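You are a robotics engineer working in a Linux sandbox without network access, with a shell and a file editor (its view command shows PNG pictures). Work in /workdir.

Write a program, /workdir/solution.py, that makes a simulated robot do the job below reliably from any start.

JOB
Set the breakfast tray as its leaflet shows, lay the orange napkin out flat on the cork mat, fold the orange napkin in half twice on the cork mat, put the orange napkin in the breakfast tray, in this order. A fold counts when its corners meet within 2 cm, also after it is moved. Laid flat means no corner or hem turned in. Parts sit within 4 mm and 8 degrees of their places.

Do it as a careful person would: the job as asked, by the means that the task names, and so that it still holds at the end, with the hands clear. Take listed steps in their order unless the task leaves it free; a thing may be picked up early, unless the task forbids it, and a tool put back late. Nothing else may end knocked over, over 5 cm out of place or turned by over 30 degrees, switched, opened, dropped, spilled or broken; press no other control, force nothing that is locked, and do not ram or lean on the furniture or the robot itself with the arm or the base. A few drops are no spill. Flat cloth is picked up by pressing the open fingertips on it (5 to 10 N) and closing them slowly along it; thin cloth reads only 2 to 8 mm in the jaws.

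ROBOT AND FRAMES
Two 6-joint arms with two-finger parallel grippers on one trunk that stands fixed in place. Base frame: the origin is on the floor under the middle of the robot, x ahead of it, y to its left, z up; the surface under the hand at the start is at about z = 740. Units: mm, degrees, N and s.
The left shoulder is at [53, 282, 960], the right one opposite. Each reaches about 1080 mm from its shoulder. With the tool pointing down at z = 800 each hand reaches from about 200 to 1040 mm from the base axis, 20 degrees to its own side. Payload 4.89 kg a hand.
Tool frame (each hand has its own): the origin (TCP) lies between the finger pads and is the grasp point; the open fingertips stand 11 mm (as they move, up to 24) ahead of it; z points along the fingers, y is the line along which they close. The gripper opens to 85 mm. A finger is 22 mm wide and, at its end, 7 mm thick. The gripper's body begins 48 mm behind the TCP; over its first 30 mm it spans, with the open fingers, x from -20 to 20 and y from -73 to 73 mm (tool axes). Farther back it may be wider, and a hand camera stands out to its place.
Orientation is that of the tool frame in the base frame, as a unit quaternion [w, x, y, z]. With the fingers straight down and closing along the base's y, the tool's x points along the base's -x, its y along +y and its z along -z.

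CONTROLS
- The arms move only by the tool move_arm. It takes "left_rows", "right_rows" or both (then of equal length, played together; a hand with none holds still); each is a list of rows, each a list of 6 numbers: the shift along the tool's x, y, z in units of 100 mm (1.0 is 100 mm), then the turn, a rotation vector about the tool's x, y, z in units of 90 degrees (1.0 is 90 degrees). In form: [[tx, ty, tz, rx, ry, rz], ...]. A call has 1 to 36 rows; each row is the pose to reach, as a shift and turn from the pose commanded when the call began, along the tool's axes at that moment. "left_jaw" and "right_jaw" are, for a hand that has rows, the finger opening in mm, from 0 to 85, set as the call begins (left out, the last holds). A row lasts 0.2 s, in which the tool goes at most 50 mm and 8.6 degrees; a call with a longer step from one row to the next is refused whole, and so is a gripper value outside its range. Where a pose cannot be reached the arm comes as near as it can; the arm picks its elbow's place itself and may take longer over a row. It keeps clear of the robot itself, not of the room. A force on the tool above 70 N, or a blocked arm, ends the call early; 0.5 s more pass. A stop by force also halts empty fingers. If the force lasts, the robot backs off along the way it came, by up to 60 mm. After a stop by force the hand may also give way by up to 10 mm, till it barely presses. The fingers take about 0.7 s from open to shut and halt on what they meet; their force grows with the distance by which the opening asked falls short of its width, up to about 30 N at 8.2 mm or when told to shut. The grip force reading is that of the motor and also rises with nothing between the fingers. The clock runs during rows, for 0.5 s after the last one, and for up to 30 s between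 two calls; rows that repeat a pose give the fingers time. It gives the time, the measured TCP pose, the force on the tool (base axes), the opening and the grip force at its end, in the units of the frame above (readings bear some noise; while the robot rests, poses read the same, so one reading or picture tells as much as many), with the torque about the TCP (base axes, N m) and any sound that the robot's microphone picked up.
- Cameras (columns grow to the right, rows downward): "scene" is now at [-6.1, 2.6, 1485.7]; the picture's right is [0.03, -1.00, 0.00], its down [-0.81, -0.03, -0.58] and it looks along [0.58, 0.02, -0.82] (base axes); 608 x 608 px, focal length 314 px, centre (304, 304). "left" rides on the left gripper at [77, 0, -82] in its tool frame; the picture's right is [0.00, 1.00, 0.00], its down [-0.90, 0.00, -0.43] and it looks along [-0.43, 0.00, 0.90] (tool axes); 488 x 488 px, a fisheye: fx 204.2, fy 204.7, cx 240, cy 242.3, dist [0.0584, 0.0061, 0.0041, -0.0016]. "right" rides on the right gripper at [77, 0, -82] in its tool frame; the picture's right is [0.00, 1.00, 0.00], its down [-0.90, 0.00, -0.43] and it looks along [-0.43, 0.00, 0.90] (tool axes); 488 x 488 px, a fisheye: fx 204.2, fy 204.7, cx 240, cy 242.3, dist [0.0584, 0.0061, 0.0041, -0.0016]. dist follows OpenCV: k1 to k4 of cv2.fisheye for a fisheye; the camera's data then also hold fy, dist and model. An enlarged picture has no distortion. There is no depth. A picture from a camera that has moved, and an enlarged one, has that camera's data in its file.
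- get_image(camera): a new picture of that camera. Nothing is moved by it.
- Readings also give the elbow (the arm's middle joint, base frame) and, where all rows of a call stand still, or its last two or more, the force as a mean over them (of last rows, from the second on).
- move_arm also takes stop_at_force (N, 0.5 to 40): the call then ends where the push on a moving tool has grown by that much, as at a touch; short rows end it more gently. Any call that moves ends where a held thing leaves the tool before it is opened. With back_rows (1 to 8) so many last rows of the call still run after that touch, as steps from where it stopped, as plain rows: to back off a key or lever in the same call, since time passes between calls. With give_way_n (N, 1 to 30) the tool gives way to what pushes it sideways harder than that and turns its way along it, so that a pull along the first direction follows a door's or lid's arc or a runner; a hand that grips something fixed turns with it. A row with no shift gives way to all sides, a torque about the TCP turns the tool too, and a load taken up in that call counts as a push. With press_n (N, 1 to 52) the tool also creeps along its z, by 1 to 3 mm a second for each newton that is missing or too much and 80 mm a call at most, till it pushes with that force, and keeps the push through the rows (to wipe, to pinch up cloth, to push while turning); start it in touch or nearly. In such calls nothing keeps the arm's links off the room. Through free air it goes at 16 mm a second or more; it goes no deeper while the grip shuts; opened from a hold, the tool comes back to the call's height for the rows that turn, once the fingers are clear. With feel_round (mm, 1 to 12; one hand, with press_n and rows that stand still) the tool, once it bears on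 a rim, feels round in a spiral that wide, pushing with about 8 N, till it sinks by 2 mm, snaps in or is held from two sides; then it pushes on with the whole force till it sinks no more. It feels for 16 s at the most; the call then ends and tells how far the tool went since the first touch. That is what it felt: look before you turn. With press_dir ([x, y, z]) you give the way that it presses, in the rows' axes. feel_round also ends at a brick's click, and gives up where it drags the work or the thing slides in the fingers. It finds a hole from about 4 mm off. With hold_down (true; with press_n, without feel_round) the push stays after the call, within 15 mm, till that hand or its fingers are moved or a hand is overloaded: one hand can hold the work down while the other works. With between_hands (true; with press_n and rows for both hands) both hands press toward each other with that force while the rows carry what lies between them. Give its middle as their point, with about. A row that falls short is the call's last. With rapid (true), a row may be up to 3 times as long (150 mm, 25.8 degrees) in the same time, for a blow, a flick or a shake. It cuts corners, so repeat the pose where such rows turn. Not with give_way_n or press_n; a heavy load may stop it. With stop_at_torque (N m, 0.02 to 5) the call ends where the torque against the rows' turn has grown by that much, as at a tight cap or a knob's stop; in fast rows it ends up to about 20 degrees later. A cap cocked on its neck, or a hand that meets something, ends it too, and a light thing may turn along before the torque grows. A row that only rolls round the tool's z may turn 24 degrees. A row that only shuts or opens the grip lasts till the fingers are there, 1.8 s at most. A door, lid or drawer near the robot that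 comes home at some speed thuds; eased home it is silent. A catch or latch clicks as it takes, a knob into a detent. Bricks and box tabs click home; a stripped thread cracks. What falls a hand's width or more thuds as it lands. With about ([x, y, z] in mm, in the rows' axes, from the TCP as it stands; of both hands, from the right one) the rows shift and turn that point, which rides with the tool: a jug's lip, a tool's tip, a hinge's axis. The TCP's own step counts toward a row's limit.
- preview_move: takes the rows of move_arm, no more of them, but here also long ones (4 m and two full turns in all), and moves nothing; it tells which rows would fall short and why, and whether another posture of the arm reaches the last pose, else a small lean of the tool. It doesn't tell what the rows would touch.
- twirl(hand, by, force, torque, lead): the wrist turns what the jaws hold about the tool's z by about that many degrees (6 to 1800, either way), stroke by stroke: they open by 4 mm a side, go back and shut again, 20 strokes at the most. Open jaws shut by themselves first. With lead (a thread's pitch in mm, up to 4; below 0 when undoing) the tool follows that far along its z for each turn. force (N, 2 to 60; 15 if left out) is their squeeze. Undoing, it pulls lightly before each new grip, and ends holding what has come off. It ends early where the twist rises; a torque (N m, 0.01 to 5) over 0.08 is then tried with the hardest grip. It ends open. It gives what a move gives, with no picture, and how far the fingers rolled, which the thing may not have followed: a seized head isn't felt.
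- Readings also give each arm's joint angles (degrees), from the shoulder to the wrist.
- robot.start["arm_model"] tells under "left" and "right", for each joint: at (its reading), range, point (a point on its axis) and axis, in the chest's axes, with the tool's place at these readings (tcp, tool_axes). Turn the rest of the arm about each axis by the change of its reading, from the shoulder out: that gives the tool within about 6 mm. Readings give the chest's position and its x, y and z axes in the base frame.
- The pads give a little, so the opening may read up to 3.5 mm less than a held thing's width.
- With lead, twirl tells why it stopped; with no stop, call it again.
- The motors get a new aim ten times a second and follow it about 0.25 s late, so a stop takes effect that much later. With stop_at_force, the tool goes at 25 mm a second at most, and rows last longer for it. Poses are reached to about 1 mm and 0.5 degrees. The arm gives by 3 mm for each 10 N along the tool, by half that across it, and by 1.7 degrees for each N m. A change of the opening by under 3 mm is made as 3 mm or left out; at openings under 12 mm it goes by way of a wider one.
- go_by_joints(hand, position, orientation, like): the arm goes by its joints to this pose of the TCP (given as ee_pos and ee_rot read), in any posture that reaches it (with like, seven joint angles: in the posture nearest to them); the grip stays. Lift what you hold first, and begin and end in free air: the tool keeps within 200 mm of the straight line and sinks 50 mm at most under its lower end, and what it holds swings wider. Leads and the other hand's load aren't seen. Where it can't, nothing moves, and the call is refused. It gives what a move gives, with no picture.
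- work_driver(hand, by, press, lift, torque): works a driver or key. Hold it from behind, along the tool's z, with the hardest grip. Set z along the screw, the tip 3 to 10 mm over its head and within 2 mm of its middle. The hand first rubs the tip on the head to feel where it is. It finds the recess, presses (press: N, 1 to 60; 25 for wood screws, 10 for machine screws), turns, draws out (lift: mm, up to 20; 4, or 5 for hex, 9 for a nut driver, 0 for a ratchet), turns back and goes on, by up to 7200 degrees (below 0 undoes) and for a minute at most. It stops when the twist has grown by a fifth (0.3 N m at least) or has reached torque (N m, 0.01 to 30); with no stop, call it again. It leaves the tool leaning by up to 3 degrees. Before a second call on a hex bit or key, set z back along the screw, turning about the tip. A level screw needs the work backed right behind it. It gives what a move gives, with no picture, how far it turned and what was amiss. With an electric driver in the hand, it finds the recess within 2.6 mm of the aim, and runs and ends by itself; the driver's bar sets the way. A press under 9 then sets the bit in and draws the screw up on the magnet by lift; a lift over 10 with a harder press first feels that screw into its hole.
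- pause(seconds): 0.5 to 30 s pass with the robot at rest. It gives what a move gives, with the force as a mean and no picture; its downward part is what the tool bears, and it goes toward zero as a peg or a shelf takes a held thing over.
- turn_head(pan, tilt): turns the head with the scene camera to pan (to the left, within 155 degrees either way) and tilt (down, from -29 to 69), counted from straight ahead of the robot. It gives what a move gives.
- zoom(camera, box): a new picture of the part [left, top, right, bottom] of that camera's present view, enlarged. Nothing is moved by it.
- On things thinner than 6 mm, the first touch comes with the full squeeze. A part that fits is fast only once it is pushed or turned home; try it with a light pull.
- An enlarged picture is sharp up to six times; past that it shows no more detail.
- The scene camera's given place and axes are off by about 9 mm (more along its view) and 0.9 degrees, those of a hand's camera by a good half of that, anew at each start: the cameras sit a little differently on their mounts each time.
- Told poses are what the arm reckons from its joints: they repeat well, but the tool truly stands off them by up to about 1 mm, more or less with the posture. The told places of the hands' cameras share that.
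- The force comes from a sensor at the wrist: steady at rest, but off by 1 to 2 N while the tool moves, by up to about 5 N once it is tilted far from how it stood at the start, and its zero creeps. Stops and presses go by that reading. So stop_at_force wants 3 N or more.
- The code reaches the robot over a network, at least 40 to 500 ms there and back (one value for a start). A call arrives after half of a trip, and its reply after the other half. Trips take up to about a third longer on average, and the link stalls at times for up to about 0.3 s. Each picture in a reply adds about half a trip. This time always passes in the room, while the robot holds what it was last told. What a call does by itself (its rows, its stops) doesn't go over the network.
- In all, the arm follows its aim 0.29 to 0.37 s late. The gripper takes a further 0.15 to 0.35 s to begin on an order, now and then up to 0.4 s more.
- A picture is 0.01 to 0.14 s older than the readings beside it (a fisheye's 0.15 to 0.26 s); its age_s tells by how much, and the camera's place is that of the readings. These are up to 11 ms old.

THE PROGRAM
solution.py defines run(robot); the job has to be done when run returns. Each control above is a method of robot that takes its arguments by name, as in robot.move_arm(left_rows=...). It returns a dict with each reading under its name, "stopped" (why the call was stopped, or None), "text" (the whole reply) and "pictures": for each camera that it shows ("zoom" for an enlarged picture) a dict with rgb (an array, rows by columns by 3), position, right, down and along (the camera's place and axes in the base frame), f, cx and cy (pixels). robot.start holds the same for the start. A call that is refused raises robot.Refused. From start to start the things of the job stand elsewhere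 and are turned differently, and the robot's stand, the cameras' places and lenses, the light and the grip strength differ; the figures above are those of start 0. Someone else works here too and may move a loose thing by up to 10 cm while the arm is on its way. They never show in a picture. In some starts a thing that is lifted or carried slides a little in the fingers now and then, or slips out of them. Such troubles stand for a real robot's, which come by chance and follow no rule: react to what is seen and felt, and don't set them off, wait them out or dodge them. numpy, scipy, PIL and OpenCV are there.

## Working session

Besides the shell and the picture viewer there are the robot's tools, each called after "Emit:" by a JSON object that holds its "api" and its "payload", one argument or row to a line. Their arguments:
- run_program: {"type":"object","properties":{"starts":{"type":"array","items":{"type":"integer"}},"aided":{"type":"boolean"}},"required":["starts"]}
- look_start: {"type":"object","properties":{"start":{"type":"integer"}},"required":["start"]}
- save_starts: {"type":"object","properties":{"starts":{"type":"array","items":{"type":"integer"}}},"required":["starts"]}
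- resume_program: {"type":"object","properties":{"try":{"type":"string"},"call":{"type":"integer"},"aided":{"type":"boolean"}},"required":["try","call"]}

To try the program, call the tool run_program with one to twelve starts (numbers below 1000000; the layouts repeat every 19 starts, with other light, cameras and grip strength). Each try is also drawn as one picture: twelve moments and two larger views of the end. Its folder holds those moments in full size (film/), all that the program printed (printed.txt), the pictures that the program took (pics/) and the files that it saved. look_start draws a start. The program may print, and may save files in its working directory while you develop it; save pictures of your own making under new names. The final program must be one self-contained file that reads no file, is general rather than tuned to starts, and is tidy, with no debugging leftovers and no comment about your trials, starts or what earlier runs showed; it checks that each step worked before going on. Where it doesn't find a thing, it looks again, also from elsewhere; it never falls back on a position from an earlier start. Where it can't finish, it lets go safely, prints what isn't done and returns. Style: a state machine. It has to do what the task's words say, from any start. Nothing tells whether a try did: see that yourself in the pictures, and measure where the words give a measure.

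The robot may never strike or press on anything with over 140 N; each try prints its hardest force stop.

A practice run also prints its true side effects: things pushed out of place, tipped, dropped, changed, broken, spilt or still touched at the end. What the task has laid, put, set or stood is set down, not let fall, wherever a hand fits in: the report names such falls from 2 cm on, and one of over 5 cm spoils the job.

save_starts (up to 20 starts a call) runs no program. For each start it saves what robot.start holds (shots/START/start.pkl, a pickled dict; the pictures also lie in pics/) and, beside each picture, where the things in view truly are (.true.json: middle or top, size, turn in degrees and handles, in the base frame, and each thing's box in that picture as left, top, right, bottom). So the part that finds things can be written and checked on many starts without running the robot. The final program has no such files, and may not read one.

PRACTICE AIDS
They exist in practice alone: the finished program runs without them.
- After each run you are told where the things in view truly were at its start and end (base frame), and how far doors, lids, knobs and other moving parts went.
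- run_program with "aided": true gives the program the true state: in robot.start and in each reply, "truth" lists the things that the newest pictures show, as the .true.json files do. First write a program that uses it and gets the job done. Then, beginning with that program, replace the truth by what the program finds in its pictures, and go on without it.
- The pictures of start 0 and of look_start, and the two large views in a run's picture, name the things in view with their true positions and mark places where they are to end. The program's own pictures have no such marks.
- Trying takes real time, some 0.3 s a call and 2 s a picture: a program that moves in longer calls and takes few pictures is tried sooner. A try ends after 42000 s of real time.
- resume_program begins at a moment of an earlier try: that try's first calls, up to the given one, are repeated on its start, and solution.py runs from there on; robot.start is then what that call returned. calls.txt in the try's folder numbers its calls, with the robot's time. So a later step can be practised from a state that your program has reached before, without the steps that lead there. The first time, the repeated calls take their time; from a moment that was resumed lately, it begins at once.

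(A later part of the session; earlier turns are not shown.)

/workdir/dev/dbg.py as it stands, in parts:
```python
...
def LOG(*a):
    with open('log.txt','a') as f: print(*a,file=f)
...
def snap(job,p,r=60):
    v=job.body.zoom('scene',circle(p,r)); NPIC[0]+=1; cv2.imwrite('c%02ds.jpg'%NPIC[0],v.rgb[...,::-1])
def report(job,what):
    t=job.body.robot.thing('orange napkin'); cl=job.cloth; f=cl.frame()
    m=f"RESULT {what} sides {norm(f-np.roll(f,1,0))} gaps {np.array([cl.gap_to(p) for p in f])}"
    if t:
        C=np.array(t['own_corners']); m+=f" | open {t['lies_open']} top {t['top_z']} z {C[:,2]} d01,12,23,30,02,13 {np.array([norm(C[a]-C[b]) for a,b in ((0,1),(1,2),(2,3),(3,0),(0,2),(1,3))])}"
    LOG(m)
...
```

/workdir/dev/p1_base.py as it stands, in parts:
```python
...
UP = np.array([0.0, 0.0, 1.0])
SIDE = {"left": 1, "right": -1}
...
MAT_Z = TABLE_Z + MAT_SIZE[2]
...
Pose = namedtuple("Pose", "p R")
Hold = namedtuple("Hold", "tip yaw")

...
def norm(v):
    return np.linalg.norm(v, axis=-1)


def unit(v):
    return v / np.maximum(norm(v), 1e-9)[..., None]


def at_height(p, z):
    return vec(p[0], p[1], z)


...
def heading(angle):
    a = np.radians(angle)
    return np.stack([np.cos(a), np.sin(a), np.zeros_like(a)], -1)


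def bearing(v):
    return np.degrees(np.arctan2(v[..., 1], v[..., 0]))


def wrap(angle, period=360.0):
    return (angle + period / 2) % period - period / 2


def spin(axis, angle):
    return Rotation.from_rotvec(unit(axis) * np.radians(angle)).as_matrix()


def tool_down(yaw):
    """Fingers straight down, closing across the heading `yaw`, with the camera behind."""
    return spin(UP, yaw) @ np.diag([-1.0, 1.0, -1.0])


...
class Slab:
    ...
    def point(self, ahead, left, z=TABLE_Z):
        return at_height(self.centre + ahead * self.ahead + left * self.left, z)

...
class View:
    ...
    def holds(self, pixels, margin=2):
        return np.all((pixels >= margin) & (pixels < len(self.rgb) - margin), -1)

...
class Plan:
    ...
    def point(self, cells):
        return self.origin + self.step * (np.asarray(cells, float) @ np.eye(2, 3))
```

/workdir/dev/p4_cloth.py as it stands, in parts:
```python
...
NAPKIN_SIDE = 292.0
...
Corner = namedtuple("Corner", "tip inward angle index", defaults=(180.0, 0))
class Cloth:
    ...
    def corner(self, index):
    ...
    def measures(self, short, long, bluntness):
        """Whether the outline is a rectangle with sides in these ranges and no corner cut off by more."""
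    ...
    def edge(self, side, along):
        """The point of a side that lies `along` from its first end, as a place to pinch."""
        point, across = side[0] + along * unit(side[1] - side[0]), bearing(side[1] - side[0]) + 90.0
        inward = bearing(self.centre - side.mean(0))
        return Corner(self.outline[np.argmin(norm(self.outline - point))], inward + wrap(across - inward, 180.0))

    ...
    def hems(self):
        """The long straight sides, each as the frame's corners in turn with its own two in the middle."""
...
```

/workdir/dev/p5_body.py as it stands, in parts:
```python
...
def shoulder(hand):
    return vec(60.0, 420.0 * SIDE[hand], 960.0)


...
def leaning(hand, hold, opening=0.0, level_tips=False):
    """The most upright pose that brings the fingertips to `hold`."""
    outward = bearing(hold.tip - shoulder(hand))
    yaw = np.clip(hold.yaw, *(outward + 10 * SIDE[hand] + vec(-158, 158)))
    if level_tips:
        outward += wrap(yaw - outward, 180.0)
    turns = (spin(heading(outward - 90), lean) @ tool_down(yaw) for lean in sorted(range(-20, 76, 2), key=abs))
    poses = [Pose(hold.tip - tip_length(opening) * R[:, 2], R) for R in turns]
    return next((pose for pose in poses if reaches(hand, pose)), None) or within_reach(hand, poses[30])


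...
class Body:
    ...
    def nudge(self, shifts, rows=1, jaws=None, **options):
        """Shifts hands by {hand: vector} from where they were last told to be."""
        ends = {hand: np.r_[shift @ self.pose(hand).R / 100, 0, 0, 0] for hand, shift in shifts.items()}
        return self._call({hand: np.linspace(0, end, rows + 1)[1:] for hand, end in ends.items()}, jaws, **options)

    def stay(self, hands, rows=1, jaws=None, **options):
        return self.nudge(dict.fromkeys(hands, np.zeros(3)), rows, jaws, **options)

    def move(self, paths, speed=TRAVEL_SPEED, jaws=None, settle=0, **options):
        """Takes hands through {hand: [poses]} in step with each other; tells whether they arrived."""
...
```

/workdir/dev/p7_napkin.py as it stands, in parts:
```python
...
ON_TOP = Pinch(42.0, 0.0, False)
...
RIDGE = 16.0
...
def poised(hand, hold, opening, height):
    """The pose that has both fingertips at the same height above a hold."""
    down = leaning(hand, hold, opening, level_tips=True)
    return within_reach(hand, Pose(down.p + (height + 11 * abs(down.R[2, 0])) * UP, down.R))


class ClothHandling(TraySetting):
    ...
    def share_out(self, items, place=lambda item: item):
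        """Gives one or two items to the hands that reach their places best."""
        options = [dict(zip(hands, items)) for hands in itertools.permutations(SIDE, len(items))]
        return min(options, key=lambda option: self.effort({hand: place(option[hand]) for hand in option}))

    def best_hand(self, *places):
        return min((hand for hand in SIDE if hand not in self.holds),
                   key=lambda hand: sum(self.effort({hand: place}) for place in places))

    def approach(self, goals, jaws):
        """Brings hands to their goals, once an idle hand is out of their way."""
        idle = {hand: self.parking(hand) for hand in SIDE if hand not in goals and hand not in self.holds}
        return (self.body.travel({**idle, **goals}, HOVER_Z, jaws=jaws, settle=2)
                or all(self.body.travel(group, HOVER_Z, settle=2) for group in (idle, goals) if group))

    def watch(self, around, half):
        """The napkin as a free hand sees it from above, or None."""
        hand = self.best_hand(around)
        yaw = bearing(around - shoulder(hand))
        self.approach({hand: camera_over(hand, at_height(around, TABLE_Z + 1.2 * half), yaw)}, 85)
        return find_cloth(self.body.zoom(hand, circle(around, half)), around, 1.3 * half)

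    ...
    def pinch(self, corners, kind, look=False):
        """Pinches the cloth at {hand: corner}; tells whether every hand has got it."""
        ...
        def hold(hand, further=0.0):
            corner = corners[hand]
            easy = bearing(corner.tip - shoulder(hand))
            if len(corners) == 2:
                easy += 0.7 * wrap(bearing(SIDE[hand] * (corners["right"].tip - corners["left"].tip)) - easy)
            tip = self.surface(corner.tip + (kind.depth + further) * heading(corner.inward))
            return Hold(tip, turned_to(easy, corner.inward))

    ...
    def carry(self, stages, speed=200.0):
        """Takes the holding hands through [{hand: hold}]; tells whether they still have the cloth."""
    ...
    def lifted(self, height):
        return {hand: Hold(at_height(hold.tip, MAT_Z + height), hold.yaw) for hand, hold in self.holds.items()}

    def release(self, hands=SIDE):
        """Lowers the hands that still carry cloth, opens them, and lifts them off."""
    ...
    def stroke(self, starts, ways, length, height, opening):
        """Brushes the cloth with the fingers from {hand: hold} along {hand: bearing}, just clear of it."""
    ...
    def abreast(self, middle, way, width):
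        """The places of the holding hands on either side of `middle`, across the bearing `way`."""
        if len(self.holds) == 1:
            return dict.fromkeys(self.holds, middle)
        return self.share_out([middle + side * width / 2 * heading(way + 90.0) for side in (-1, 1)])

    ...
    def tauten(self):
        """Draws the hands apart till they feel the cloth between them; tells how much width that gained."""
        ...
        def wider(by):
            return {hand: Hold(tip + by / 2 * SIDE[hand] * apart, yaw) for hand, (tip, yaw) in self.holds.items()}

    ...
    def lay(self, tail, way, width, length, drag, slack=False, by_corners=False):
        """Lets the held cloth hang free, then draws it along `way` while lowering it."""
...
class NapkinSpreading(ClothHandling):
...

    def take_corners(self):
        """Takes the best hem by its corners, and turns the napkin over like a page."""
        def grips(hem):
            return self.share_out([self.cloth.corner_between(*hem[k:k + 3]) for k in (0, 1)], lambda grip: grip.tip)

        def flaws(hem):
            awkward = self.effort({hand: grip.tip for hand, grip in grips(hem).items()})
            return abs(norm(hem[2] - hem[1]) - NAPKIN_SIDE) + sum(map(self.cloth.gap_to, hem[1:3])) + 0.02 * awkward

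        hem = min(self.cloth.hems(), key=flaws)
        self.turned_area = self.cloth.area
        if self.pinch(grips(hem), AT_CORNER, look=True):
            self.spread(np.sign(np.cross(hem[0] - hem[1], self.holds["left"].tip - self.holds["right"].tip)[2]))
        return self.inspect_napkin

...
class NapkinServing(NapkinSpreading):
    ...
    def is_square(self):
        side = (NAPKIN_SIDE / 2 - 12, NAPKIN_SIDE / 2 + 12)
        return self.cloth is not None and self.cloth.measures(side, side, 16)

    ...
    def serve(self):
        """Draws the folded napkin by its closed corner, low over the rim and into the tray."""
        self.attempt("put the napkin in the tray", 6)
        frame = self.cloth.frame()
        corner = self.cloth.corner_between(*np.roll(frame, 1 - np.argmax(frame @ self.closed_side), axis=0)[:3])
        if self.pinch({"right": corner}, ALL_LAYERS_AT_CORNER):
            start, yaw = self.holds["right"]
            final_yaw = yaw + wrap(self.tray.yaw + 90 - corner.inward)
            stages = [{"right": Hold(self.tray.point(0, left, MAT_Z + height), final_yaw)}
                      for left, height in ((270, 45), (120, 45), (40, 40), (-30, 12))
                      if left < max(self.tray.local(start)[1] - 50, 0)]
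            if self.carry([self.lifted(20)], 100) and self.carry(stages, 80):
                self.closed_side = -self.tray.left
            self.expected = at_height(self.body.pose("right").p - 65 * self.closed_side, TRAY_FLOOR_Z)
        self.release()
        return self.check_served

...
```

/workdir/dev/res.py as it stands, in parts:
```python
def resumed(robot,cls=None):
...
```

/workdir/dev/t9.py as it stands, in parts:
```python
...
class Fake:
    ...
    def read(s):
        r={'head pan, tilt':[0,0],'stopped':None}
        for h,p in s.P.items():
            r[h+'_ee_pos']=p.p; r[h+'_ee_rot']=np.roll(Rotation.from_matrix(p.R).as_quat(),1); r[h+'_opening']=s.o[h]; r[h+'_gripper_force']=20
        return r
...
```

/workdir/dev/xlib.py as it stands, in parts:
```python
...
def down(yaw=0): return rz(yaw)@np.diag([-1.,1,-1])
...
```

```bash
cd /workdir/dev; grep -n "def \|^class " old_p7c.txt; sed -n '/def beside/,/^class/p' old_p7c.txt | head -30; sed -n '/def take_sides/,/^class NapkinServing/p' old_p7c.txt
```

```text
20:def gathered(pinch):
25:def beside(edge, inset=EDGE_INSET):
30:def turned_to(yaw, closing):
35:def poised(hand, hold, opening, height):
41:class ClothHandling(TraySetting):
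44:    def __init__(self, body):
48:    def effort(self, tips):
56:    def share_out(self, items, place=lambda item: item):
61:    def best_hand(self, *places):
65:    def approach(self, goals, jaws):
71:    def watch(self, around, half):
78:    def surface(self, point):
82:    def pinch(self, corners, kind, look=False):
87:        def hold(hand, further=0.0):
95:        def pose(hand, height):
115:    def gripping(self):
118:    def carry(self, stages, speed=200.0):
130:    def lifted(self, height):
133:    def release(self, hands=SIDE):
144:    def smooth_out(self, way):
153:    def stroke(self, starts, ways, length, height, opening):
155:        def pose(hand, along):
163:    def abreast(self, middle, way, width):
169:    def lay_effort(self, tail, way, width, length, drag):
176:    def plan_lay(self, width, length, drag, worker):
178:        def cost(option):
191:    def tauten(self):
195:        def wider(by):
198:        def span():
207:    def lay(self, tail, way, width, length, drag, slack=False, flap=0.0):
212:        def stages(*path):
235:class NapkinSpreading(ClothHandling):
238:    def __init__(self, body):
243:    def find_napkin(self):
252:    def inspect_napkin(self):
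266:    def take_heap(self):
271:    def draw_out(self):
285:    def take_tail(self):
291:    def take_edge(self):
310:    def take_next_corner(self):
319:    def plan_square_lay(self, sense, width, length):
321:        def cost(lay):
329:    def take_sides(self):
331:        def grips(hem):
335:        def flaws(hem):
353:class NapkinServing(NapkinSpreading):
356:    def __init__(self, body):
360:    def fold_once(self):
367:        def cost(lay):
390:    def fold_twice(self):
411:    def flatten(self, hand, corner):
420:    def is_square(self):
424:    def check_square(self):
428:    def serve(self):
446:    def check_served(self):
def beside(edge, inset=EDGE_INSET):
    """The place, just inside an edge, for a pinch that closes along that edge."""
    return Corner(edge.tip + inset * heading(edge.inward), edge.inward + 90)


def turned_to(yaw, closing):
    """The hand's heading nearest to `yaw` at which its fingers close along the bearing `closing`."""
    return yaw + wrap(closing - 90.0 - yaw, 180.0)


def poised(hand, hold, opening, height):
    """The pose that has both fingertips at the same height above a hold."""
    down = leaning(hand, hold, opening, level_tips=True)
    return within_reach(hand, Pose(down.p + (height + 11 * abs(down.R[2, 0])) * UP, down.R))


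class ClothHandling(TraySetting):
    def take_sides(self):
        """Hangs the napkin by its sides, away from the corners, and lays it down with its best hem leading."""
        def grips(hem):
            return self.share_out([beside(self.cloth.edge(side, FLAP + RIDGE)) for side in (hem[1::-1], hem[2:])],
                                  lambda grip: grip.tip)

        def flaws(hem):
            awkward = self.effort({hand: grip.tip for hand, grip in grips(hem).items()})
            return (abs(norm(hem[2] - hem[1]) - NAPKIN_SIDE) + sum(map(self.cloth.gap_to, hem[1:3])) + 0.02 * awkward
                    + 10 * unit(hem[1] - hem[0]) @ heading(self.way))

        hem = min(self.cloth.hems(), key=flaws)
        if not self.pinch(grips(hem), ON_TOP):
            return self.inspect_napkin
        across = self.holds["left"].tip - self.holds["right"].tip
        sense = np.sign(np.cross(hem[1] - hem[0], across)[2])
        lay = self.plan_square_lay(sense, norm(across) - 8, NAPKIN_SIDE - FLAP - 2 * RIDGE)
        self.way = lay[1]
        self.creased_side += self.way - bearing(hem[1] - hem[0])
        if self.lay(*lay, slack=True, flap=FLAP):
            self.smooth_out(self.way)
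        return self.inspect_napkin


class NapkinServing(NapkinSpreading):
```

```bash
cd /workdir/dev; sed -n '1,30p;144,152p;207,234p;319,328p' old_p7c.txt; sed -n '246,288p' old_p7.txt; ls ../runs | tail -30 | tr '\n' ' '
```

```text
PINCH_OPENING = 52.0
PINCH_FORCE = 7.0

# depth: how far inside the cloth's outline the middle of the open fingers comes down.
# sweep: the inner finger stays put while the outer one sweeps all layers into the jaws.
Pinch = namedtuple("Pinch", "opening depth sweep")
ON_TOP = Pinch(42.0, 0.0, False)
AT_CORNER = Pinch(52.0, 20.0, False)
ALL_LAYERS_AT_EDGE = Pinch(40.0, 15.5, True)
ALL_LAYERS_AT_CORNER = Pinch(48.0, 19.5, True)

FLAP = 18.0
EDGE_INSET = 8.0
RIDGE = 16.0
LOWER_HALF_EXTRA = 8.0
FLAP_OVERSHOOT = 3.0


def gathered(pinch):
    """How much of the cloth lies beyond the hold that a pinch gives."""
    return pinch.depth + pinch.opening / 2


def beside(edge, inset=EDGE_INSET):
    """The place, just inside an edge, for a pinch that closes along that edge."""
    return Corner(edge.tip + inset * heading(edge.inward), edge.inward + 90)


def turned_to(yaw, closing):
    def smooth_out(self, way):
        """Undoes the pinches: the fingers open pressing on the cloth, and so draw it flat as they move on."""
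        holds, self.holds = self.holds, {}
        self.body.move({hand: [poised(hand, Hold(self.surface(tip), yaw), 0, 2)] for hand, (tip, yaw) in holds.items()})
        self.body.stay(holds, 2, press_n=PINCH_FORCE)
        for jaws in (28, PINCH_OPENING):
            self.body.nudge(dict.fromkeys(holds, 20 * heading(way)), 4, jaws, press_n=PINCH_FORCE)
        self.body.nudge(dict.fromkeys(holds, 25 * UP), 2)

    def lay(self, tail, way, width, length, drag, slack=False, flap=0.0):
        """Lets the held cloth hang free, then draws it along `way` while lowering it.

        A flap that hangs in front is laid down backward, so that it isn't tucked under.
        """
        def stages(*path):
            return [{hand: Hold(tail + ahead * heading(way) + width / 2 * side + height * UP, yaws[hand])
                     for hand, side in sides.items()} for ahead, height in path]

        head = tail + length * heading(way)
        sides = {hand: unit(tip - head) for hand, tip in self.abreast(head, way, width).items()}
        if len(sides) == 1:
            yaws = {hand: turned_to(bearing(head - shoulder(hand)), way) for hand in sides}
        else:
            turn = wrap(bearing(sides["left"]) - bearing(self.holds["left"].tip - self.holds["right"].tip))
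            yaws = {hand: hold.yaw + turn for hand, hold in self.holds.items()}
        hanging, touching = (-drag, length + 20), (20 - drag / 2, length - 25)
        if not (self.carry([self.lifted(0.7 * length)]) and self.carry(stages(hanging) * 5)):
            return False
        if slack:
            width += self.tauten()
        if flap:
            landing = (length - drag / 2, flap + 15), (length + 4, flap + 12), (length - 14, 6)
        else:
            landing = (length - drag / 2, 25), (length - 15, 15), (length, 6)
        return self.carry(stages(hanging, touching, landing[0]), 130) and self.carry(stages(*landing[1:], landing[-1]), 80)


    def plan_square_lay(self, sense, width, length):
        """The easiest lay along the mat's axes that has the left hand on its left (sense 1) or its right (-1)."""
        def cost(lay):
            ends = self.abreast(lay[0] + length * heading(lay[1]), lay[1], width)
            return self.lay_effort(*lay) + 1e6 * (sense * (ends["left"] - ends["right"]) @ heading(lay[1] + 90) < 0)

        self.expected = self.mat.point(0, 0, MAT_Z)
        return min(((self.expected - NAPKIN_SIDE / 2 * heading(way), way, width, length, 50)
                    for way in self.mat.yaw + np.arange(0, 360, 90)), key=cost)

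    def fold(self, lines, length, overlap, then):
        """Pinches up one of the fold lines, and lays the two hanging halves down on each other.

        The lower half is left longer by `overlap`; then(middle, way) rates a place for the next step.
        """
        ends = min((self.share_out(line) for line in lines), key=self.effort)
        across = ends["left"] - ends["right"]
        width = norm(across) - 2 * FOLD_INSET

        def cost(option):
            middle, way = option
            lying = Slab((length, norm(across), 0), *middle[:2], way).vertices()
            if self.mat.outside_by(lying).max() > -6 or self.mat.outside_by(lying - 50 * heading(way)).max() > 25:
                return np.inf
            tips = self.abreast(middle + (length / 2 - RIDGE) * heading(way), way, width)
            starts = {hand: tip + length * UP - (length + 50) * heading(way) for hand, tip in tips.items()}
            return self.effort(tips) + self.effort(starts) + 4 * then(middle, way) + 0.2 * norm(middle - self.mat.centre)

        spots = itertools.product(range(-100, 101, 20), repeat=2)
        middle, way = min(((self.mat.point(*spot, MAT_Z), self.mat.yaw + turn)
                           for spot in spots for turn in range(0, 360, 15)), key=cost)
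        tips = self.abreast(middle, way, width)
        leading = way - bearing(tips["left"] - tips["right"]) + bearing(across)
        corners = {hand: Corner(end - SIDE[hand] * FOLD_INSET * unit(across), leading, 180, 0) for hand, end in ends.items()}
        if self.pinch(corners, -overlap / 2, 40, look=False):
            self.lay(middle - length / 2 * heading(way), way, width, length - RIDGE, drag=70, speed=120)
        self.release()
        self.way = way
        self.cloth = self.watch(middle, 0.5 * norm(across) + 70)

    def fold_once(self):
        frame = self.cloth.frame()
        middles = (frame + np.roll(frame, 1, axis=0)) / 2
        self.fold([middles[0::2], middles[1::2]], NAPKIN_SIDE / 2, 7.0,
                  lambda middle, way: self.effort(self.abreast(middle, way + 90, NAPKIN_SIDE / 2)))
        return self.fold_twice

    def fold_twice(self):
        frame = self.cloth.frame()
        middles = (frame + np.roll(frame, 1, axis=0)) / 2
        self.fold([min(middles[0::2], middles[1::2], key=lambda line: norm(line[1] - line[0]))], NAPKIN_SIDE / 2, 0.0,
                  lambda middle, way: self.effort({"right": middle + 70 * heading(way)}))
        return self.serve
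022_start14 022_start15 022_start17 022_start2 022_start3 022_start4 022_start5 022_start7 023_start7 024_start7 025_start7 026_start7 027_start7 028_start7 029_start7 030_start7 031_start7 032_start0 032_start1 032_start10 032_start12 032_start14 032_start16 032_start18 032_start2 032_start3 032_start6 032_start8 032_start9 033_start2 
```

```bash
cd /workdir/dev; cat p6_tray.py
```

```text
# ----------------------------------------------------------- state machine

PARK_Z = 1120.0
HOVER_Z = 880.0
CARRY_Z = 812.0


class Stuck(Exception):
    """The job cannot be finished."""


class Survey:
    """States that find the mat and the tray. Each state is a method that returns the next one."""

    def __init__(self, body):
        self.body = body
        self.facing = body.readings["head pan, tilt"][0]
        self.mat = self.tray = None
        self.attempts = Counter()

    def attempt(self, what, limit):
        """Counts one more go at something, and tells how many came before."""
        if self.attempts[what] >= limit:
            raise Stuck("could not " + what)
        self.attempts[what] += 1
        return self.attempts[what] - 1

    def parking(self, hand):
        angle = 1.5 * self.facing + 22 * SIDE[hand]
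        return Pose(at_height(shoulder(hand) + 430 * heading(angle), PARK_Z), tool_down(angle + 18 * SIDE[hand]))

    def find_mat(self):
        tries = self.attempt("find the cork mat", 5)
        self.body.travel({hand: self.parking(hand) for hand in SIDE}, PARK_Z)
        self.body.turn_head(self.facing + (0, 25, -25, 50, -50)[tries], 48)
        self.mat = find_slab(self.body.look("scene"), MAT_SIZE, 700 * heading(self.facing), self.facing)
        return self.find_tray if self.mat else self.find_mat

    def find_tray(self):
        tries = self.attempt("find the tray", 8)
        over = self.mat.point(-30, (-350, -500, -200, 0)[tries % 4], 1050)
        self.body.travel({"right": camera_over("right", over, self.mat.yaw)}, 1050, jaws=85, settle=1)
        self.tray = find_slab(self.body.look("right"), TRAY_SIZE, over, self.mat.yaw)
        return self.calibrate_cameras if self.tray else self.find_tray

    def calibrate_cameras(self):
        """Finds how the cameras sit on their mounts, from the tray's and the mat's edges."""
        body, mat = self.body, self.mat
        pictures = [("right", body.zoom("right", circle(self.tray.centre, 235)).picture),
                    ("scene", body.zoom("scene", circle(mat.centre, 300)).picture)]
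        body.travel({"left": camera_over("left", mat.point(-60, 100, 1060), mat.yaw)}, 1060, jaws=85, settle=2)
        pictures.append(("left", body.zoom("left", Slab((420, 420, 0), *mat.place).vertices()).picture))
        for turn, z in ((-75, 910), (0, 870), (85, 910)):
            spots = {hand: mat.point(-160, 160 * side) for hand, side in SIDE.items()}
            body.travel({hand: camera_over(hand, at_height(spots[hand], z), mat.yaw + turn) for hand in SIDE},
                        z, jaws=85, settle=2)
            pictures += [(hand, body.zoom(hand, circle(spots[hand], 110)).picture) for hand in SIDE]
        errors, self.mat, self.tray, seen = calibrate(pictures, mat, self.tray)
        body.errors.update(errors)
        return self.choose_part if seen > 0.6 else self.find_mat


class TraySetting(Survey):
    """States that stand the parts in the tray's rack, with the right hand."""

    def __init__(self, body):
        super().__init__(body)
        self.waiting = list(PARTS)
        self.things = []
        self.target = self.width = None

    @property
    def part(self):
        return self.waiting[0]

    def loose(self, kind):
        return [thing.foot for thing in self.things if thing.kind == kind]

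    def note(self, seen):
        """Updates where the things stand that are not in the rack yet."""
        seats = [seat_of(part, self.tray) for part in PARTS if part not in self.waiting]
        for thing in seen:
            if all(norm(level(thing.foot - seat)) > 20 for seat in seats):
                self.forget(thing.foot)
                if thing.kind != "pot":
                    self.things = [old for old in self.things if old.kind != thing.kind]
                self.things.append(thing)

    def forget(self, place):
        self.things = [thing for thing in self.things if norm(level(thing.foot - place)) > 22]

    def missing(self):
        wanted = Counter(part.kind for part in self.waiting)
        return [kind for kind in wanted if len(self.loose(kind)) != wanted[kind]]

    def choose_part(self):
        if not self.waiting:
            return self.find_napkin
        if self.part.kind in self.missing():
            return self.search_parts
        feet = self.loose(self.part.kind)
        self.target = feet[0]
        return self.tell_salt if len(feet) > 1 else self.pick_part

    def search_parts(self):
        """Looks over the tray's surroundings, tile by tile, till everything still needed is found."""
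        tries = self.attempt("find the " + self.part.name, 5)
        ahead, left, z = ((-70, 0, 1020), (-150, -80, 980), (-120, 150, 980))[tries % 3]
        self.body.travel({"right": camera_over("right", self.tray.point(ahead, left, z), self.tray.yaw)},
                         HOVER_Z, jaws=85, settle=2)
        self.things = []
        for tile in ((-180, 130), (-180, -40), (-180, -210), (-30, -240), (-150, 280), (-30, -70), (-30, 100),
                     (0, 270), (120, -240)):
            centre = self.tray.point(*tile)
            self.note(find_things(self.body.zoom("right", circle(centre + 40 * UP, 115)), centre, 150))
            if not self.missing():
                break
        return self.choose_part

    def tell_salt(self):
        """Looks at both pots from the side; the paler one holds the salt."""
        self.attempt("tell the salt from the pepper", 8)
        shades = []
        for foot in self.loose("pot"):
            others = [thing.foot for thing in self.things if thing.foot is not foot]

            def free_view(turn):
                line = foot + np.outer((30, 50, 70), heading(self.tray.yaw + turn))
                return min(45, *(norm((line - other)[:, :2]).min() for other in others))

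            side = max((-60, 60, -90, 90, -30, 30), key=free_view)
            eye = at_height(foot + 190 * heading(self.tray.yaw + side), HOVER_Z)
            self.body.travel({"right": camera_over("right", eye, self.tray.yaw - 45 * np.sign(side))},
                             HOVER_Z, jaws=85, settle=1)
            view = self.body.zoom("right", circle(foot + 25 * UP, 60))
            seen = nearest(find_things(view, foot, 40, ["pot"]), "pot", foot, 15)
            if seen is None:
                return self.search_parts
            shades.append(paleness(view, seen))
        self.target = self.loose("pot")[int(np.argmax(shades))]
        return self.pick_part if max(shades) > 1.15 * min(shades) else self.search_parts

    def sight(self, pose, jaws):
        """Goes to the pose and gives (view, the target's mark as seen), or None if it has gone."""
        self.body.travel({"right": pose}, pose.p[2], jaws=jaws, settle=2)
        view = self.body.zoom("right", circle(self.target + 40 * UP, 75))
        seen = find_things(view, self.target, 110)
        foot = nearest(seen, self.part.kind, self.target, 18)
        self.forget(self.target)
        self.note(seen)
        return None if foot is None else (view, foot + SHAPES[self.part.kind].mark * UP)

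    def grip_yaw(self, opening):
        others = [thing for thing in self.things if norm(level(thing.foot - self.target)) > 22]
        others += [Thing(part.kind, seat_of(part, self.tray)) for part in PARTS
                   if part not in self.waiting and part.hole != self.part.hole]
        yaws = self.tray.yaw + np.arange(-90, 91, 10)
        return max(yaws, key=lambda yaw: min(finger_room(self.target, yaw, opening, others, self.tray), 12)
                   - 0.01 * abs(yaw - self.tray.yaw))

    def pick_part(self):
        self.attempt("pick up the " + self.part.name, 7)
        body, shape = self.body, SHAPES[self.part.kind]
        opening = 2 * shape.radius + 14
        first = self.sight(camera_over("right", at_height(self.target, HOVER_Z), self.tray.yaw), 85)
        if first is None:
            return self.choose_part
        self.target = first[1] - shape.mark * UP
        grip = tool_down(self.grip_yaw(opening))
        second = self.sight(Pose(at_height(self.target, HOVER_Z - 20), grip), opening)
        if second is None:
            return self.choose_part
        foot = triangulate([first, second]) - shape.mark * UP
        if not -3 < foot[2] - TABLE_Z < 32 or norm(level(foot - self.target)) > 6:
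            return self.choose_part
        lift = self.part.tips + tip_length(2 * shape.radius)
        arrived = (body.move({"right": [Pose(foot + (shape.height + 32) * UP, grip)]})
                   and body.move({"right": [Pose(foot + lift * UP, grip)]}, speed=25, stop_at_force=5))
        if arrived:
            body.stay(["right"], jaws=2 * shape.radius - (5 if self.part.kind == "egg" else 10))
            self.width = body.opening("right")
            if abs(self.width - 2 * shape.radius) < 4.5:
                self.forget(foot)
                return self.carry_part
        self.let_go()
        return self.search_parts

    def let_go(self):
        self.body.stay(["right"], jaws=2 * SHAPES[self.part.kind].radius + 10)
        self.body.move({"right": [self.body.raised("right", HOVER_Z)]}, speed=120, settle=1)

    def holding(self):
        return self.body.opening("right") > self.width - 2

    def carry_part(self):
        """Brings the part over the rack, and takes a fresh look at where the tray stands."""
        body = self.body
        body.travel({"right": camera_over("right", self.tray.point(-40, RACK_LINE, HOVER_Z + 15), self.tray.yaw)},
                    HOVER_Z, settle=2)
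        if self.holding():
            rack = np.array([self.tray.point(a, b, 760) for a in (-130, 130) for b in (-180, 0)])
            tray, seen = refine_slab(body.zoom("right", rack), self.tray)
            if seen > 0.2:
                self.tray = tray
            return self.seat_part
        self.let_go()
        return self.search_parts

    def seat_part(self):
        body, part = self.body, self.part
        home = Pose(seat_of(part, self.tray) + (part.tips + tip_length(self.width)) * UP, tool_down(self.tray.yaw))
        body.travel({"right": Pose(home.p + (RACK_DEPTH + 14) * UP, home.R)}, HOVER_Z + 15, settle=1)
        if self.holding():
            body.move({"right": [Pose(home.p - 3 * UP, home.R)]}, speed=12, stop_at_force=3.5)
            if part.kind != "egg" and body.pose("right").p[2] > home.p[2] + 4:
                body.stay(["right"], 5, press_n=6, feel_round=4)
        self.let_go()
        return self.check_part

    def check_part(self):
        seat = seat_of(self.part, self.tray)
        view = self.body.zoom("right", circle(seat + 40 * UP, 45))
        if nearest(find_things(view, seat, 50, [self.part.kind]), self.part.kind, seat, 3.5) is None:
            return self.search_parts
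        self.waiting.pop(0)
        return self.choose_part
```

View /workdir/start0/pics/000_scene.png

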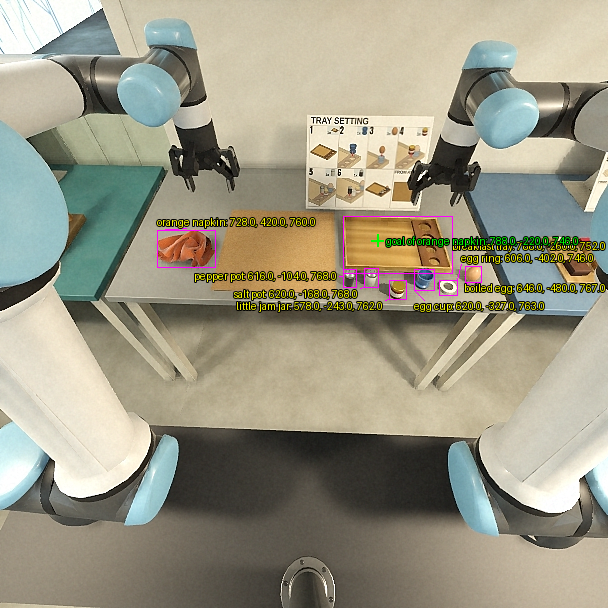

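```bash
cd /workdir/dev; python3 - <<'P'
import re
s=open('p1_base.py').read()
s=s.replace('Hold = namedtuple("Hold", "tip yaw")','Hold = namedtuple("Hold", "tip yaw tilt", defaults=(0.0,))')
open('p1_base.py','w').write(s)
s=open('p5_body.py').read()
s=s.replace('''    turns = (spin(heading(outward - 90), lean) @ tool_down(yaw) for lean in sorted(range(-20, 76, 2), key=abs))
''','''    wanted = spin(heading(yaw - 90), hold.tilt) @ tool_down(yaw)
    turns = (spin(heading(outward - 90), lean) @ wanted for lean in sorted(range(-20, 76, 2), key=abs))
''')
open('p5_body.py','w').write(s)
s=open('p7_napkin.py').read()
s=s.replace('''RIDGE = 16.0
LOWER_HALF_EXTRA = 8.0
FLAP_OVERSHOOT = 3.0
''','''RIDGE = 16.0
EDGE_INSET = 8.0
CORNER_CLEARANCE = 65.0
LOWER_HALF_EXTRA = 8.0
LOWER_HEM_SHOWING = 9.0
TABLE_FRONT = -230.0
''')
s=s.replace('''def turned_to(yaw''','''def beside(edge, inset=EDGE_INSET):
    """The place, just inside an edge, for a pinch that closes along that edge."""
    return Corner(edge.tip + inset * heading(edge.inward), edge.inward + 90)


def turned_to(yaw''',1)
s=s.replace("Pose(down.p + (height + 11 * abs(down.R[2, 0])) * UP, down.R)","Pose(down.p + 11 * abs(down.R[2, 0]) * UP - height * down.R[:, 2], down.R)")
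s=s.replace("def pinch(self, corners, kind, look=False):","def pinch(self, corners, kind, look=False, tilted=None):")
s=s.replace("return Hold(tip, turned_to(easy, corner.inward))","return Hold(tip, turned_to(easy, corner.inward), 20.0 * (hand == tilted))")
s=s.replace("Hold(at_height(hold.tip, MAT_Z + height), hold.yaw)","hold._replace(tip=at_height(hold.tip, MAT_Z + height))")
s=s.replace("return {hand: Hold(tip + by / 2 * SIDE[hand] * apart, yaw) for hand, (tip, yaw) in self.holds.items()}","return {hand: hold._replace(tip=hold.tip + by / 2 * SIDE[hand] * apart) for hand, hold in self.holds.items()}")
a=s.index('    def stroke('); b=s.index('    def abreast(')
s=s[:a]+s[b:]
a=s.index('    def lay(self'); b=s.index('class NapkinSpreading')
s=s[:a]+'''    def lay(self, tail, way, width, length, drag, slack=False, flap=0.0):
        """Lets the held cloth hang free, then draws it along `way` while lowering it.

        A flap that hangs in front of the hands is kept off the table till the end.
        """
        def stages(*path):
            return [{hand: self.holds[hand]._replace(tip=tail + ahead * heading(way) + width / 2 * side + height * UP,
                                                     yaw=yaws[hand])
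                     for hand, side in sides.items()} for ahead, height in path]

        head = tail + length * heading(way)
        sides = {hand: unit(tip - head) for hand, tip in self.abreast(head, way, width).items()}
        if len(sides) == 1:
            yaws = {hand: turned_to(bearing(head - shoulder(hand)), way) for hand in sides}
        else:
            turn = wrap(bearing(sides["left"]) - bearing(self.holds["left"].tip - self.holds["right"].tip))
            yaws = {hand: hold.yaw + turn for hand, hold in self.holds.items()}
        hanging, touching = (-drag, length + 20), (20 - drag / 2, length - 25)
        if not (self.carry([self.lifted(0.7 * length)]) and self.carry(stages(hanging) * 5)):
            return False
        if slack:
            width += self.tauten()
        return (self.carry(stages(hanging, touching, (length - drag / 2, 25 + flap)), 130)
                and self.carry(stages((length - 15, 15 + flap), (length, 6), (length, 6)), 80))


'''+s[b:]
a=s.index('    def take_corners(self'); b=s.index('class NapkinServing')
s=s[:a]+'''    def take_sides(self):
        """Takes the napkin by both sides, clear of the corners of its near hem."""
        hem = min(self.cloth.hems(), key=lambda hem: (hem[1] + hem[2]) @ self.mat.ahead)
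        grips = [beside(self.cloth.edge(side, CORNER_CLEARANCE)) for side in (hem[1::-1], hem[2:])]
        return self.spread if self.pinch(self.share_out(grips, lambda grip: grip.tip), ON_TOP) else self.inspect_napkin

    def spread(self):
        """Lays the napkin toward the robot, so that the flap in front of the hands unfolds over the table's edge."""
        length = NAPKIN_SIDE - CORNER_CLEARANCE - RIDGE
        width = norm(self.holds["left"].tip - self.holds["right"].tip) - 8
        tail = self.mat.point(TABLE_FRONT - 25 + length, 0, MAT_Z)
        self.expected = self.mat.point(-60, 0, MAT_Z)
        if not self.lay(tail, self.mat.yaw + 180, width, length, 90, slack=True, flap=40):
            return self.inspect_napkin
        self.release()
        self.cloth = self.watch(self.expected, 250)
        return self.slide_back if self.cloth else self.find_napkin

    def slide_back(self):
        """Presses on the napkin near its far hem, and slides it to the middle of the mat."""
        body = self.body
        hem = max(self.cloth.sides(), key=lambda side: side.mean(0) @ self.mat.ahead)
        start, end = hem.mean(0) - 40 * self.mat.ahead, self.mat.point(NAPKIN_SIDE / 2 - 40, 0, MAT_Z)
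        hand = self.best_hand(start, end)
        hold = Hold(start, self.mat.yaw)
        if self.approach({hand: poised(hand, hold, 85, 40)}, 85) and body.move({hand: [poised(hand, hold, 85, 3)]}, 120):
            body.stay([hand], 2, press_n=4)
            body.nudge({hand: end - start}, 16, press_n=4)
            body.nudge({hand: 30 * UP}, 2)
        self.expected = self.mat.point(0, 0, MAT_Z)
        return self.inspect_napkin


'''+s[b:]
a=s.index('    def fold_once(self'); b=s.index('    def is_square')
s=s[:a]+'''    def fold(self, edges, way, middle, lower_extra, tilted=None):
        """Pinches up both ends of a fold line, and lays the two hanging halves down on each other."""
        across = edges["left"].tip - edges["right"].tip
        leading = bearing(across) - 90 * np.sign(across @ heading(way + 90))
        grips = {hand: Corner(edge.tip + lower_extra / 2 * heading(leading), leading) for hand, edge in edges.items()}
        half = NAPKIN_SIDE / 2
        if self.pinch(grips, ON_TOP, tilted=tilted):
            self.lay(middle - half / 2 * heading(way), way, norm(across), half - RIDGE, 70)
        self.release()
        self.expected = middle
        self.cloth = self.watch(middle, norm(across) / 2 + 70)

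    def fold_once(self):
        sides = sorted(self.cloth.sides(), key=lambda side: side.mean(0) @ self.mat.left)
        edges = {hand: beside(self.cloth.edge(side, norm(side[1] - side[0]) / 2))
                 for hand, side in (("left", sides[-1]), ("right", sides[0]))}
        self.closed_side = heading(self.mat.yaw - 40)
        self.fold(edges, bearing(self.closed_side), self.mat.point(0, 0, MAT_Z), LOWER_HALF_EXTRA + LOWER_HEM_SHOWING)
        half = NAPKIN_SIDE / 2
        folded = self.cloth and self.cloth.measures((half - 9, half + 12), (NAPKIN_SIDE - 11, NAPKIN_SIDE + 16), 14)
        return self.fold_twice if folded else self.inspect_napkin

    def fold_twice(self):
        """Folds the strip; at the hems a tilted hand presses on the lower layer, which shows there."""
        sides = sorted(self.cloth.sides(), key=lambda side: side.mean(0) @ self.closed_side)
        edges = {hand: beside(self.cloth.edge(side, norm(side[1] - side[0]) / 2), inset)
                 for hand, side, inset in (("left", sides[0], 14), ("right", sides[-1], EDGE_INSET))}
        way = bearing(self.closed_side) - 90
        self.closed_side = heading(way + 45)
        self.fold(edges, way, self.mat.point(0, -40, MAT_Z), LOWER_HALF_EXTRA, tilted="left")
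        return self.serve if self.is_square() else self.inspect_napkin

'''+s[b:]
a=s.index('    def check_square'); b=s.index('    def serve(')
s=s[:a]+s[b:]
s=s.replace('start, yaw = self.holds["right"]','start, yaw, _ = self.holds["right"]')
open('p7_napkin.py','w').write(s)
P
cd ..; grep -h -A14 "STATE fold_once" runs/032_start*/log.txt | grep -E "RESULT|nap" | cut -c1-220 | head -20; grep -h "RESULT fold_once" runs/032_start*/log.txt runs/02*/log.txt | cut -c1-250; ./lg 031_start7 | head -12
```

```text
     nap [[334, 257, 746], [594, 258, 744], [590, -38, 746], [338, -33, 755]] 0.88 764.0
     nap [[379, 255, 746], [547, 255, 744], [540, -32, 744], [381, -32, 755]] 0.55 845.0
     nap [[937, 217, 751], [643, 198, 756], [661, -79, 744], [941, -64, 761]] 0.98 761.0
     nap [[918, 218, 751], [657, 197, 757], [680, -86, 744], [926, -64, 761]] 0.89 762.0
     nap [[864, 216, 755], [688, 178, 758], [732, -88, 744], [885, -62, 760]] 0.57 842.0
     nap [[889, 202, 777], [864, 184, 744], [859, -89, 762], [885, -69, 771]] 0.11 905.0
     nap [[810, 210, 752], [835, 197, 748], [820, -91, 746], [816, -73, 763]] 0.48 781.0
     nap [[781, 208, 753], [812, 194, 748], [791, -93, 745], [785, -73, 763]] 0.51 763.0
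     nap [[623, 300, 744], [882, 290, 744], [871, -4, 748], [613, 5, 744]] 0.9 760.0
     nap [[667, 294, 744], [839, 287, 744], [829, 0, 747], [661, 5, 744]] 0.57 845.0
     nap [[820, 249, 758], [820, 248, 760], [821, -42, 764], [816, -36, 763]] 0.09 907.0
     nap [[772, 251, 746], [775, 249, 747], [773, -41, 754], [768, -42, 751]] 0.46 781.0
     nap [[746, 251, 747], [744, 251, 748], [742, -41, 754], [740, -42, 752]] 0.48 763.0
     nap [[498, 246, 744], [787, 277, 754], [801, -17, 750], [514, -36, 744]] 0.98 754.0
     nap [[516, 253, 744], [772, 276, 753], [787, -20, 748], [531, -40, 744]] 0.89 759.0
     nap [[560, 253, 744], [733, 273, 746], [750, -19, 748], [576, -34, 744]] 0.59 844.0
     nap [[809, 244, 762], [829, 253, 763], [812, -37, 763], [794, -40, 763]] 0.11 907.0
     nap [[767, 249, 748], [771, 257, 762], [776, -36, 752], [771, -41, 746]] 0.47 781.0
     nap [[741, 246, 752], [742, 256, 760], [744, -38, 752], [742, -43, 746]] 0.48 764.0
RESULT fold_once sides [149.  298.9 151.2 301.8] gaps [2.1 0.4 1.9 5.5] | open 0.52 top 756.0 z [749. 745. 744. 756.] d01,12,23,30,02,13 [  5.4 293.   13.4 290.2 290.  293.2]
RESULT fold_once sides [143.5 311.9 156.3 298.8] gaps [ 5.6 15.9  1.7  0.3] | open 0.52 top 763.0 z [753. 748. 745. 763.] d01,12,23,30,02,13 [ 34.4 287.8  27.6 281.2 301.3 268.8]
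RESULT fold_once sides [149.6 300.8 144.9 295.2] gaps [3.7 3.9 1.7 0.3] | open 0.49 top 759.0 z [747. 748. 754. 752.] d01,12,23,30,02,13 [  1.7 291.1   3.6 292.1 292.1 291.1]
RESULT fold_once sides [148.8 306.8 150.2 291.2] gaps [5.5 3.  2.4 2.5] | open 0.5 top 758.0 z [753. 758. 753. 746.] d01,12,23,30,02,13 [ 11.6 293.    9.4 289.1 283.  299.2]
RESULT fold_once sides [147.9 302.2 148.1 299.4] gaps [ 5.6  5.5 10.8  1.5] | open 0.49 top 758.0 z [754. 744. 744. 744.] d01,12,23,30,02,13 [ 14.6 289.1   7.2 292.2 296.2 285.3]
RESULT fold_once sides [150.  294.7 147.6 305.9] gaps [3.3 1.8 4.1 8.8] | open 0.5 top 758.0 z [747. 752. 751. 744.] d01,12,23,30,02,13 [  7.3 290.   24.8 276.5 285.1 281.8]
RESULT fold_once sides [145.2 295.7 147.4 303.2] gaps [0.6 2.7 7.9 7.1] | open 0.49 top 765.0 z [744. 753. 744. 744.] d01,12,23,30,02,13 [ 12.8 286.1   3.2 292.  295.  283.2]
 [1 186.1s] r=20 r_jaw=85.0 l=20 l_jaw=85.0 | l [779,-13,1039] o85.3 g0.0 | r [458,-579,1120] o84.8 g0.1 
 nap [[568,194,744],[858,180,754],[837,-103,749],[550,-88,744]] 0.97 757.0
 -> cloth 1 area 1.004 [([841,-103],84),([863,188],95),([568,195],86),([551,-86],95)]
STATE take_sides
 [4 192.8s] l=21 l_jaw=42.0 r=21 r_jaw=42.0 | l [607,190,810] o42.0 g0.0 | r [579,-82,810] o42.4 g0.0 
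 [5 194.1s] l=2 r=2 | l [606,191,770] o42.0 g0.1 | r [580,-82,770] o42.4 g0.0 
 nap [[569,196,744],[858,180,754],[837,-103,749],[550,-88,744]] 0.97 757.0
 [6 195.6s] press_n=7.0 l=3 r=3 | l [607,191,766] o42.8 g1.8 | r [580,-82,766] o42.8 g1.3 
 nap [[569,197,743],[858,180,754],[837,-103,749],[550,-88,743]] 0.97 757.0
 [7 201.9s] press_n=7.0 l=3 l_jaw=0.0 r=3 r_jaw=0.0 | l [608,191,768] o2.1 g10.4 | r [579,-81,768] o2.1 g25.8 
 nap [[583,198,744],[843,181,754],[826,-105,748],[567,-89,743]] 0.92 759.0
 [8 203.8s] l=5 r=5 | l [606,191,933] o2.1 g10.6 | r [580,-83,932] o2.1 g26.3 
```

```bash
cd /workdir; sed -i 's/edge.tip + lower_extra \/ 2/edge.tip - lower_extra \/ 2/' dev/p7_napkin.py
cat > dev/e7.py <<'P'
def run(robot):
    spy,job=resumed(robot); job.expected=job.mat.point(0,0,MAT_Z); job.cloth=job.watch(job.expected,250); report(job,'start')
    for n in ('take_sides','spread','slide_back','inspect_napkin','fold_once','fold_twice','serve','check_served'):
        LOG('STATE',n); STATE[0]=n; s=getattr(job,n)(); LOG('  next',s and s.__name__)
        if n not in ('take_sides','slide_back','serve'): report(job,n)
        if n=='spread': snap(job,job.mat.point(-150,0,MAT_Z),220)
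P
./rs 022_start7 e7.py
```

```text
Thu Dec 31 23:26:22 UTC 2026
```

Emit:
{"api": "resume_program", "payload": {
  "try": "runs/022_start7",
  "call": 73,
  "aided": true
}}

```text
start 7: the program ran to its end; ended at 328 s after 61 calls; force stops 0; side effects: none; picture: runs/034_start7/film.png
truly, at the start (base frame, mm): egg cup middle [556.0, -425.0, 763.0], turned -90.0 degrees; boiled egg middle [548.0, -316.0, 767.0], turned 102.0 degrees; salt pot middle [523.0, -228.0, 768.0], turned -170.0 degrees; pepper pot middle [577.0, -231.0, 768.0], turned 34.0 degrees; little jam jar middle [612.0, -629.0, 762.0], turned -178.0 degrees; orange napkin middle [715.0, 349.0, 760.0], its own corners [[705.0, 367.0, 741.0], [676.0, 255.0, 743.0], [681.0, 328.0, 787.0], [772.0, 451.0, 741.0]], 22% lying open; cork mat top [713.0, 25.0, 743.0], turned -90.0 degrees; breakfast tray top [738.0, -320.0, 746.0], turned -90.0 degrees; egg ring middle [556.0, -502.0, 746.0], turned -90.0 degrees; breakfast tray middle [738.0, -360.0, 752.0], turned -90.0 degrees
truly, at the end (base frame, mm): egg cup middle [556.0, -425.0, 763.0], turned -90.0 degrees; boiled egg middle [548.0, -316.0, 767.0], turned 102.0 degrees; salt pot middle [523.0, -228.0, 768.0], turned -170.0 degrees; pepper pot middle [577.0, -231.0, 768.0], turned 34.0 degrees; little jam jar middle [612.0, -629.0, 762.0], turned -178.0 degrees; orange napkin middle [733.0, -243.0, 752.0], its own corners [[717.0, -103.0, 746.0], [735.0, -85.0, 752.0], [609.0, -321.0, 774.0], [633.0, -372.0, 747.0]], 52% lying open; cork mat top [713.0, 25.0, 743.0], turned -90.0 degrees; breakfast tray top [738.0, -320.0, 746.0], turned -90.0 degrees; breakfast tray middle [738.0, -360.0, 752.0], turned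 -90.0 degrees; breakfast tray leaflet middle [1017.0, -345.0, 873.0], turned -93.0 degrees; rack post middle [593.0, 770.0, 872.0], turned -90.0 degrees; egg ring middle [556.0, -502.0, 746.0], turned -90.0 degrees; rack post middle [663.0, 770.0, 872.0], turned -90.0 degrees; rack post middle [733.0, 770.0, 872.0], turned -90.0 degrees
```

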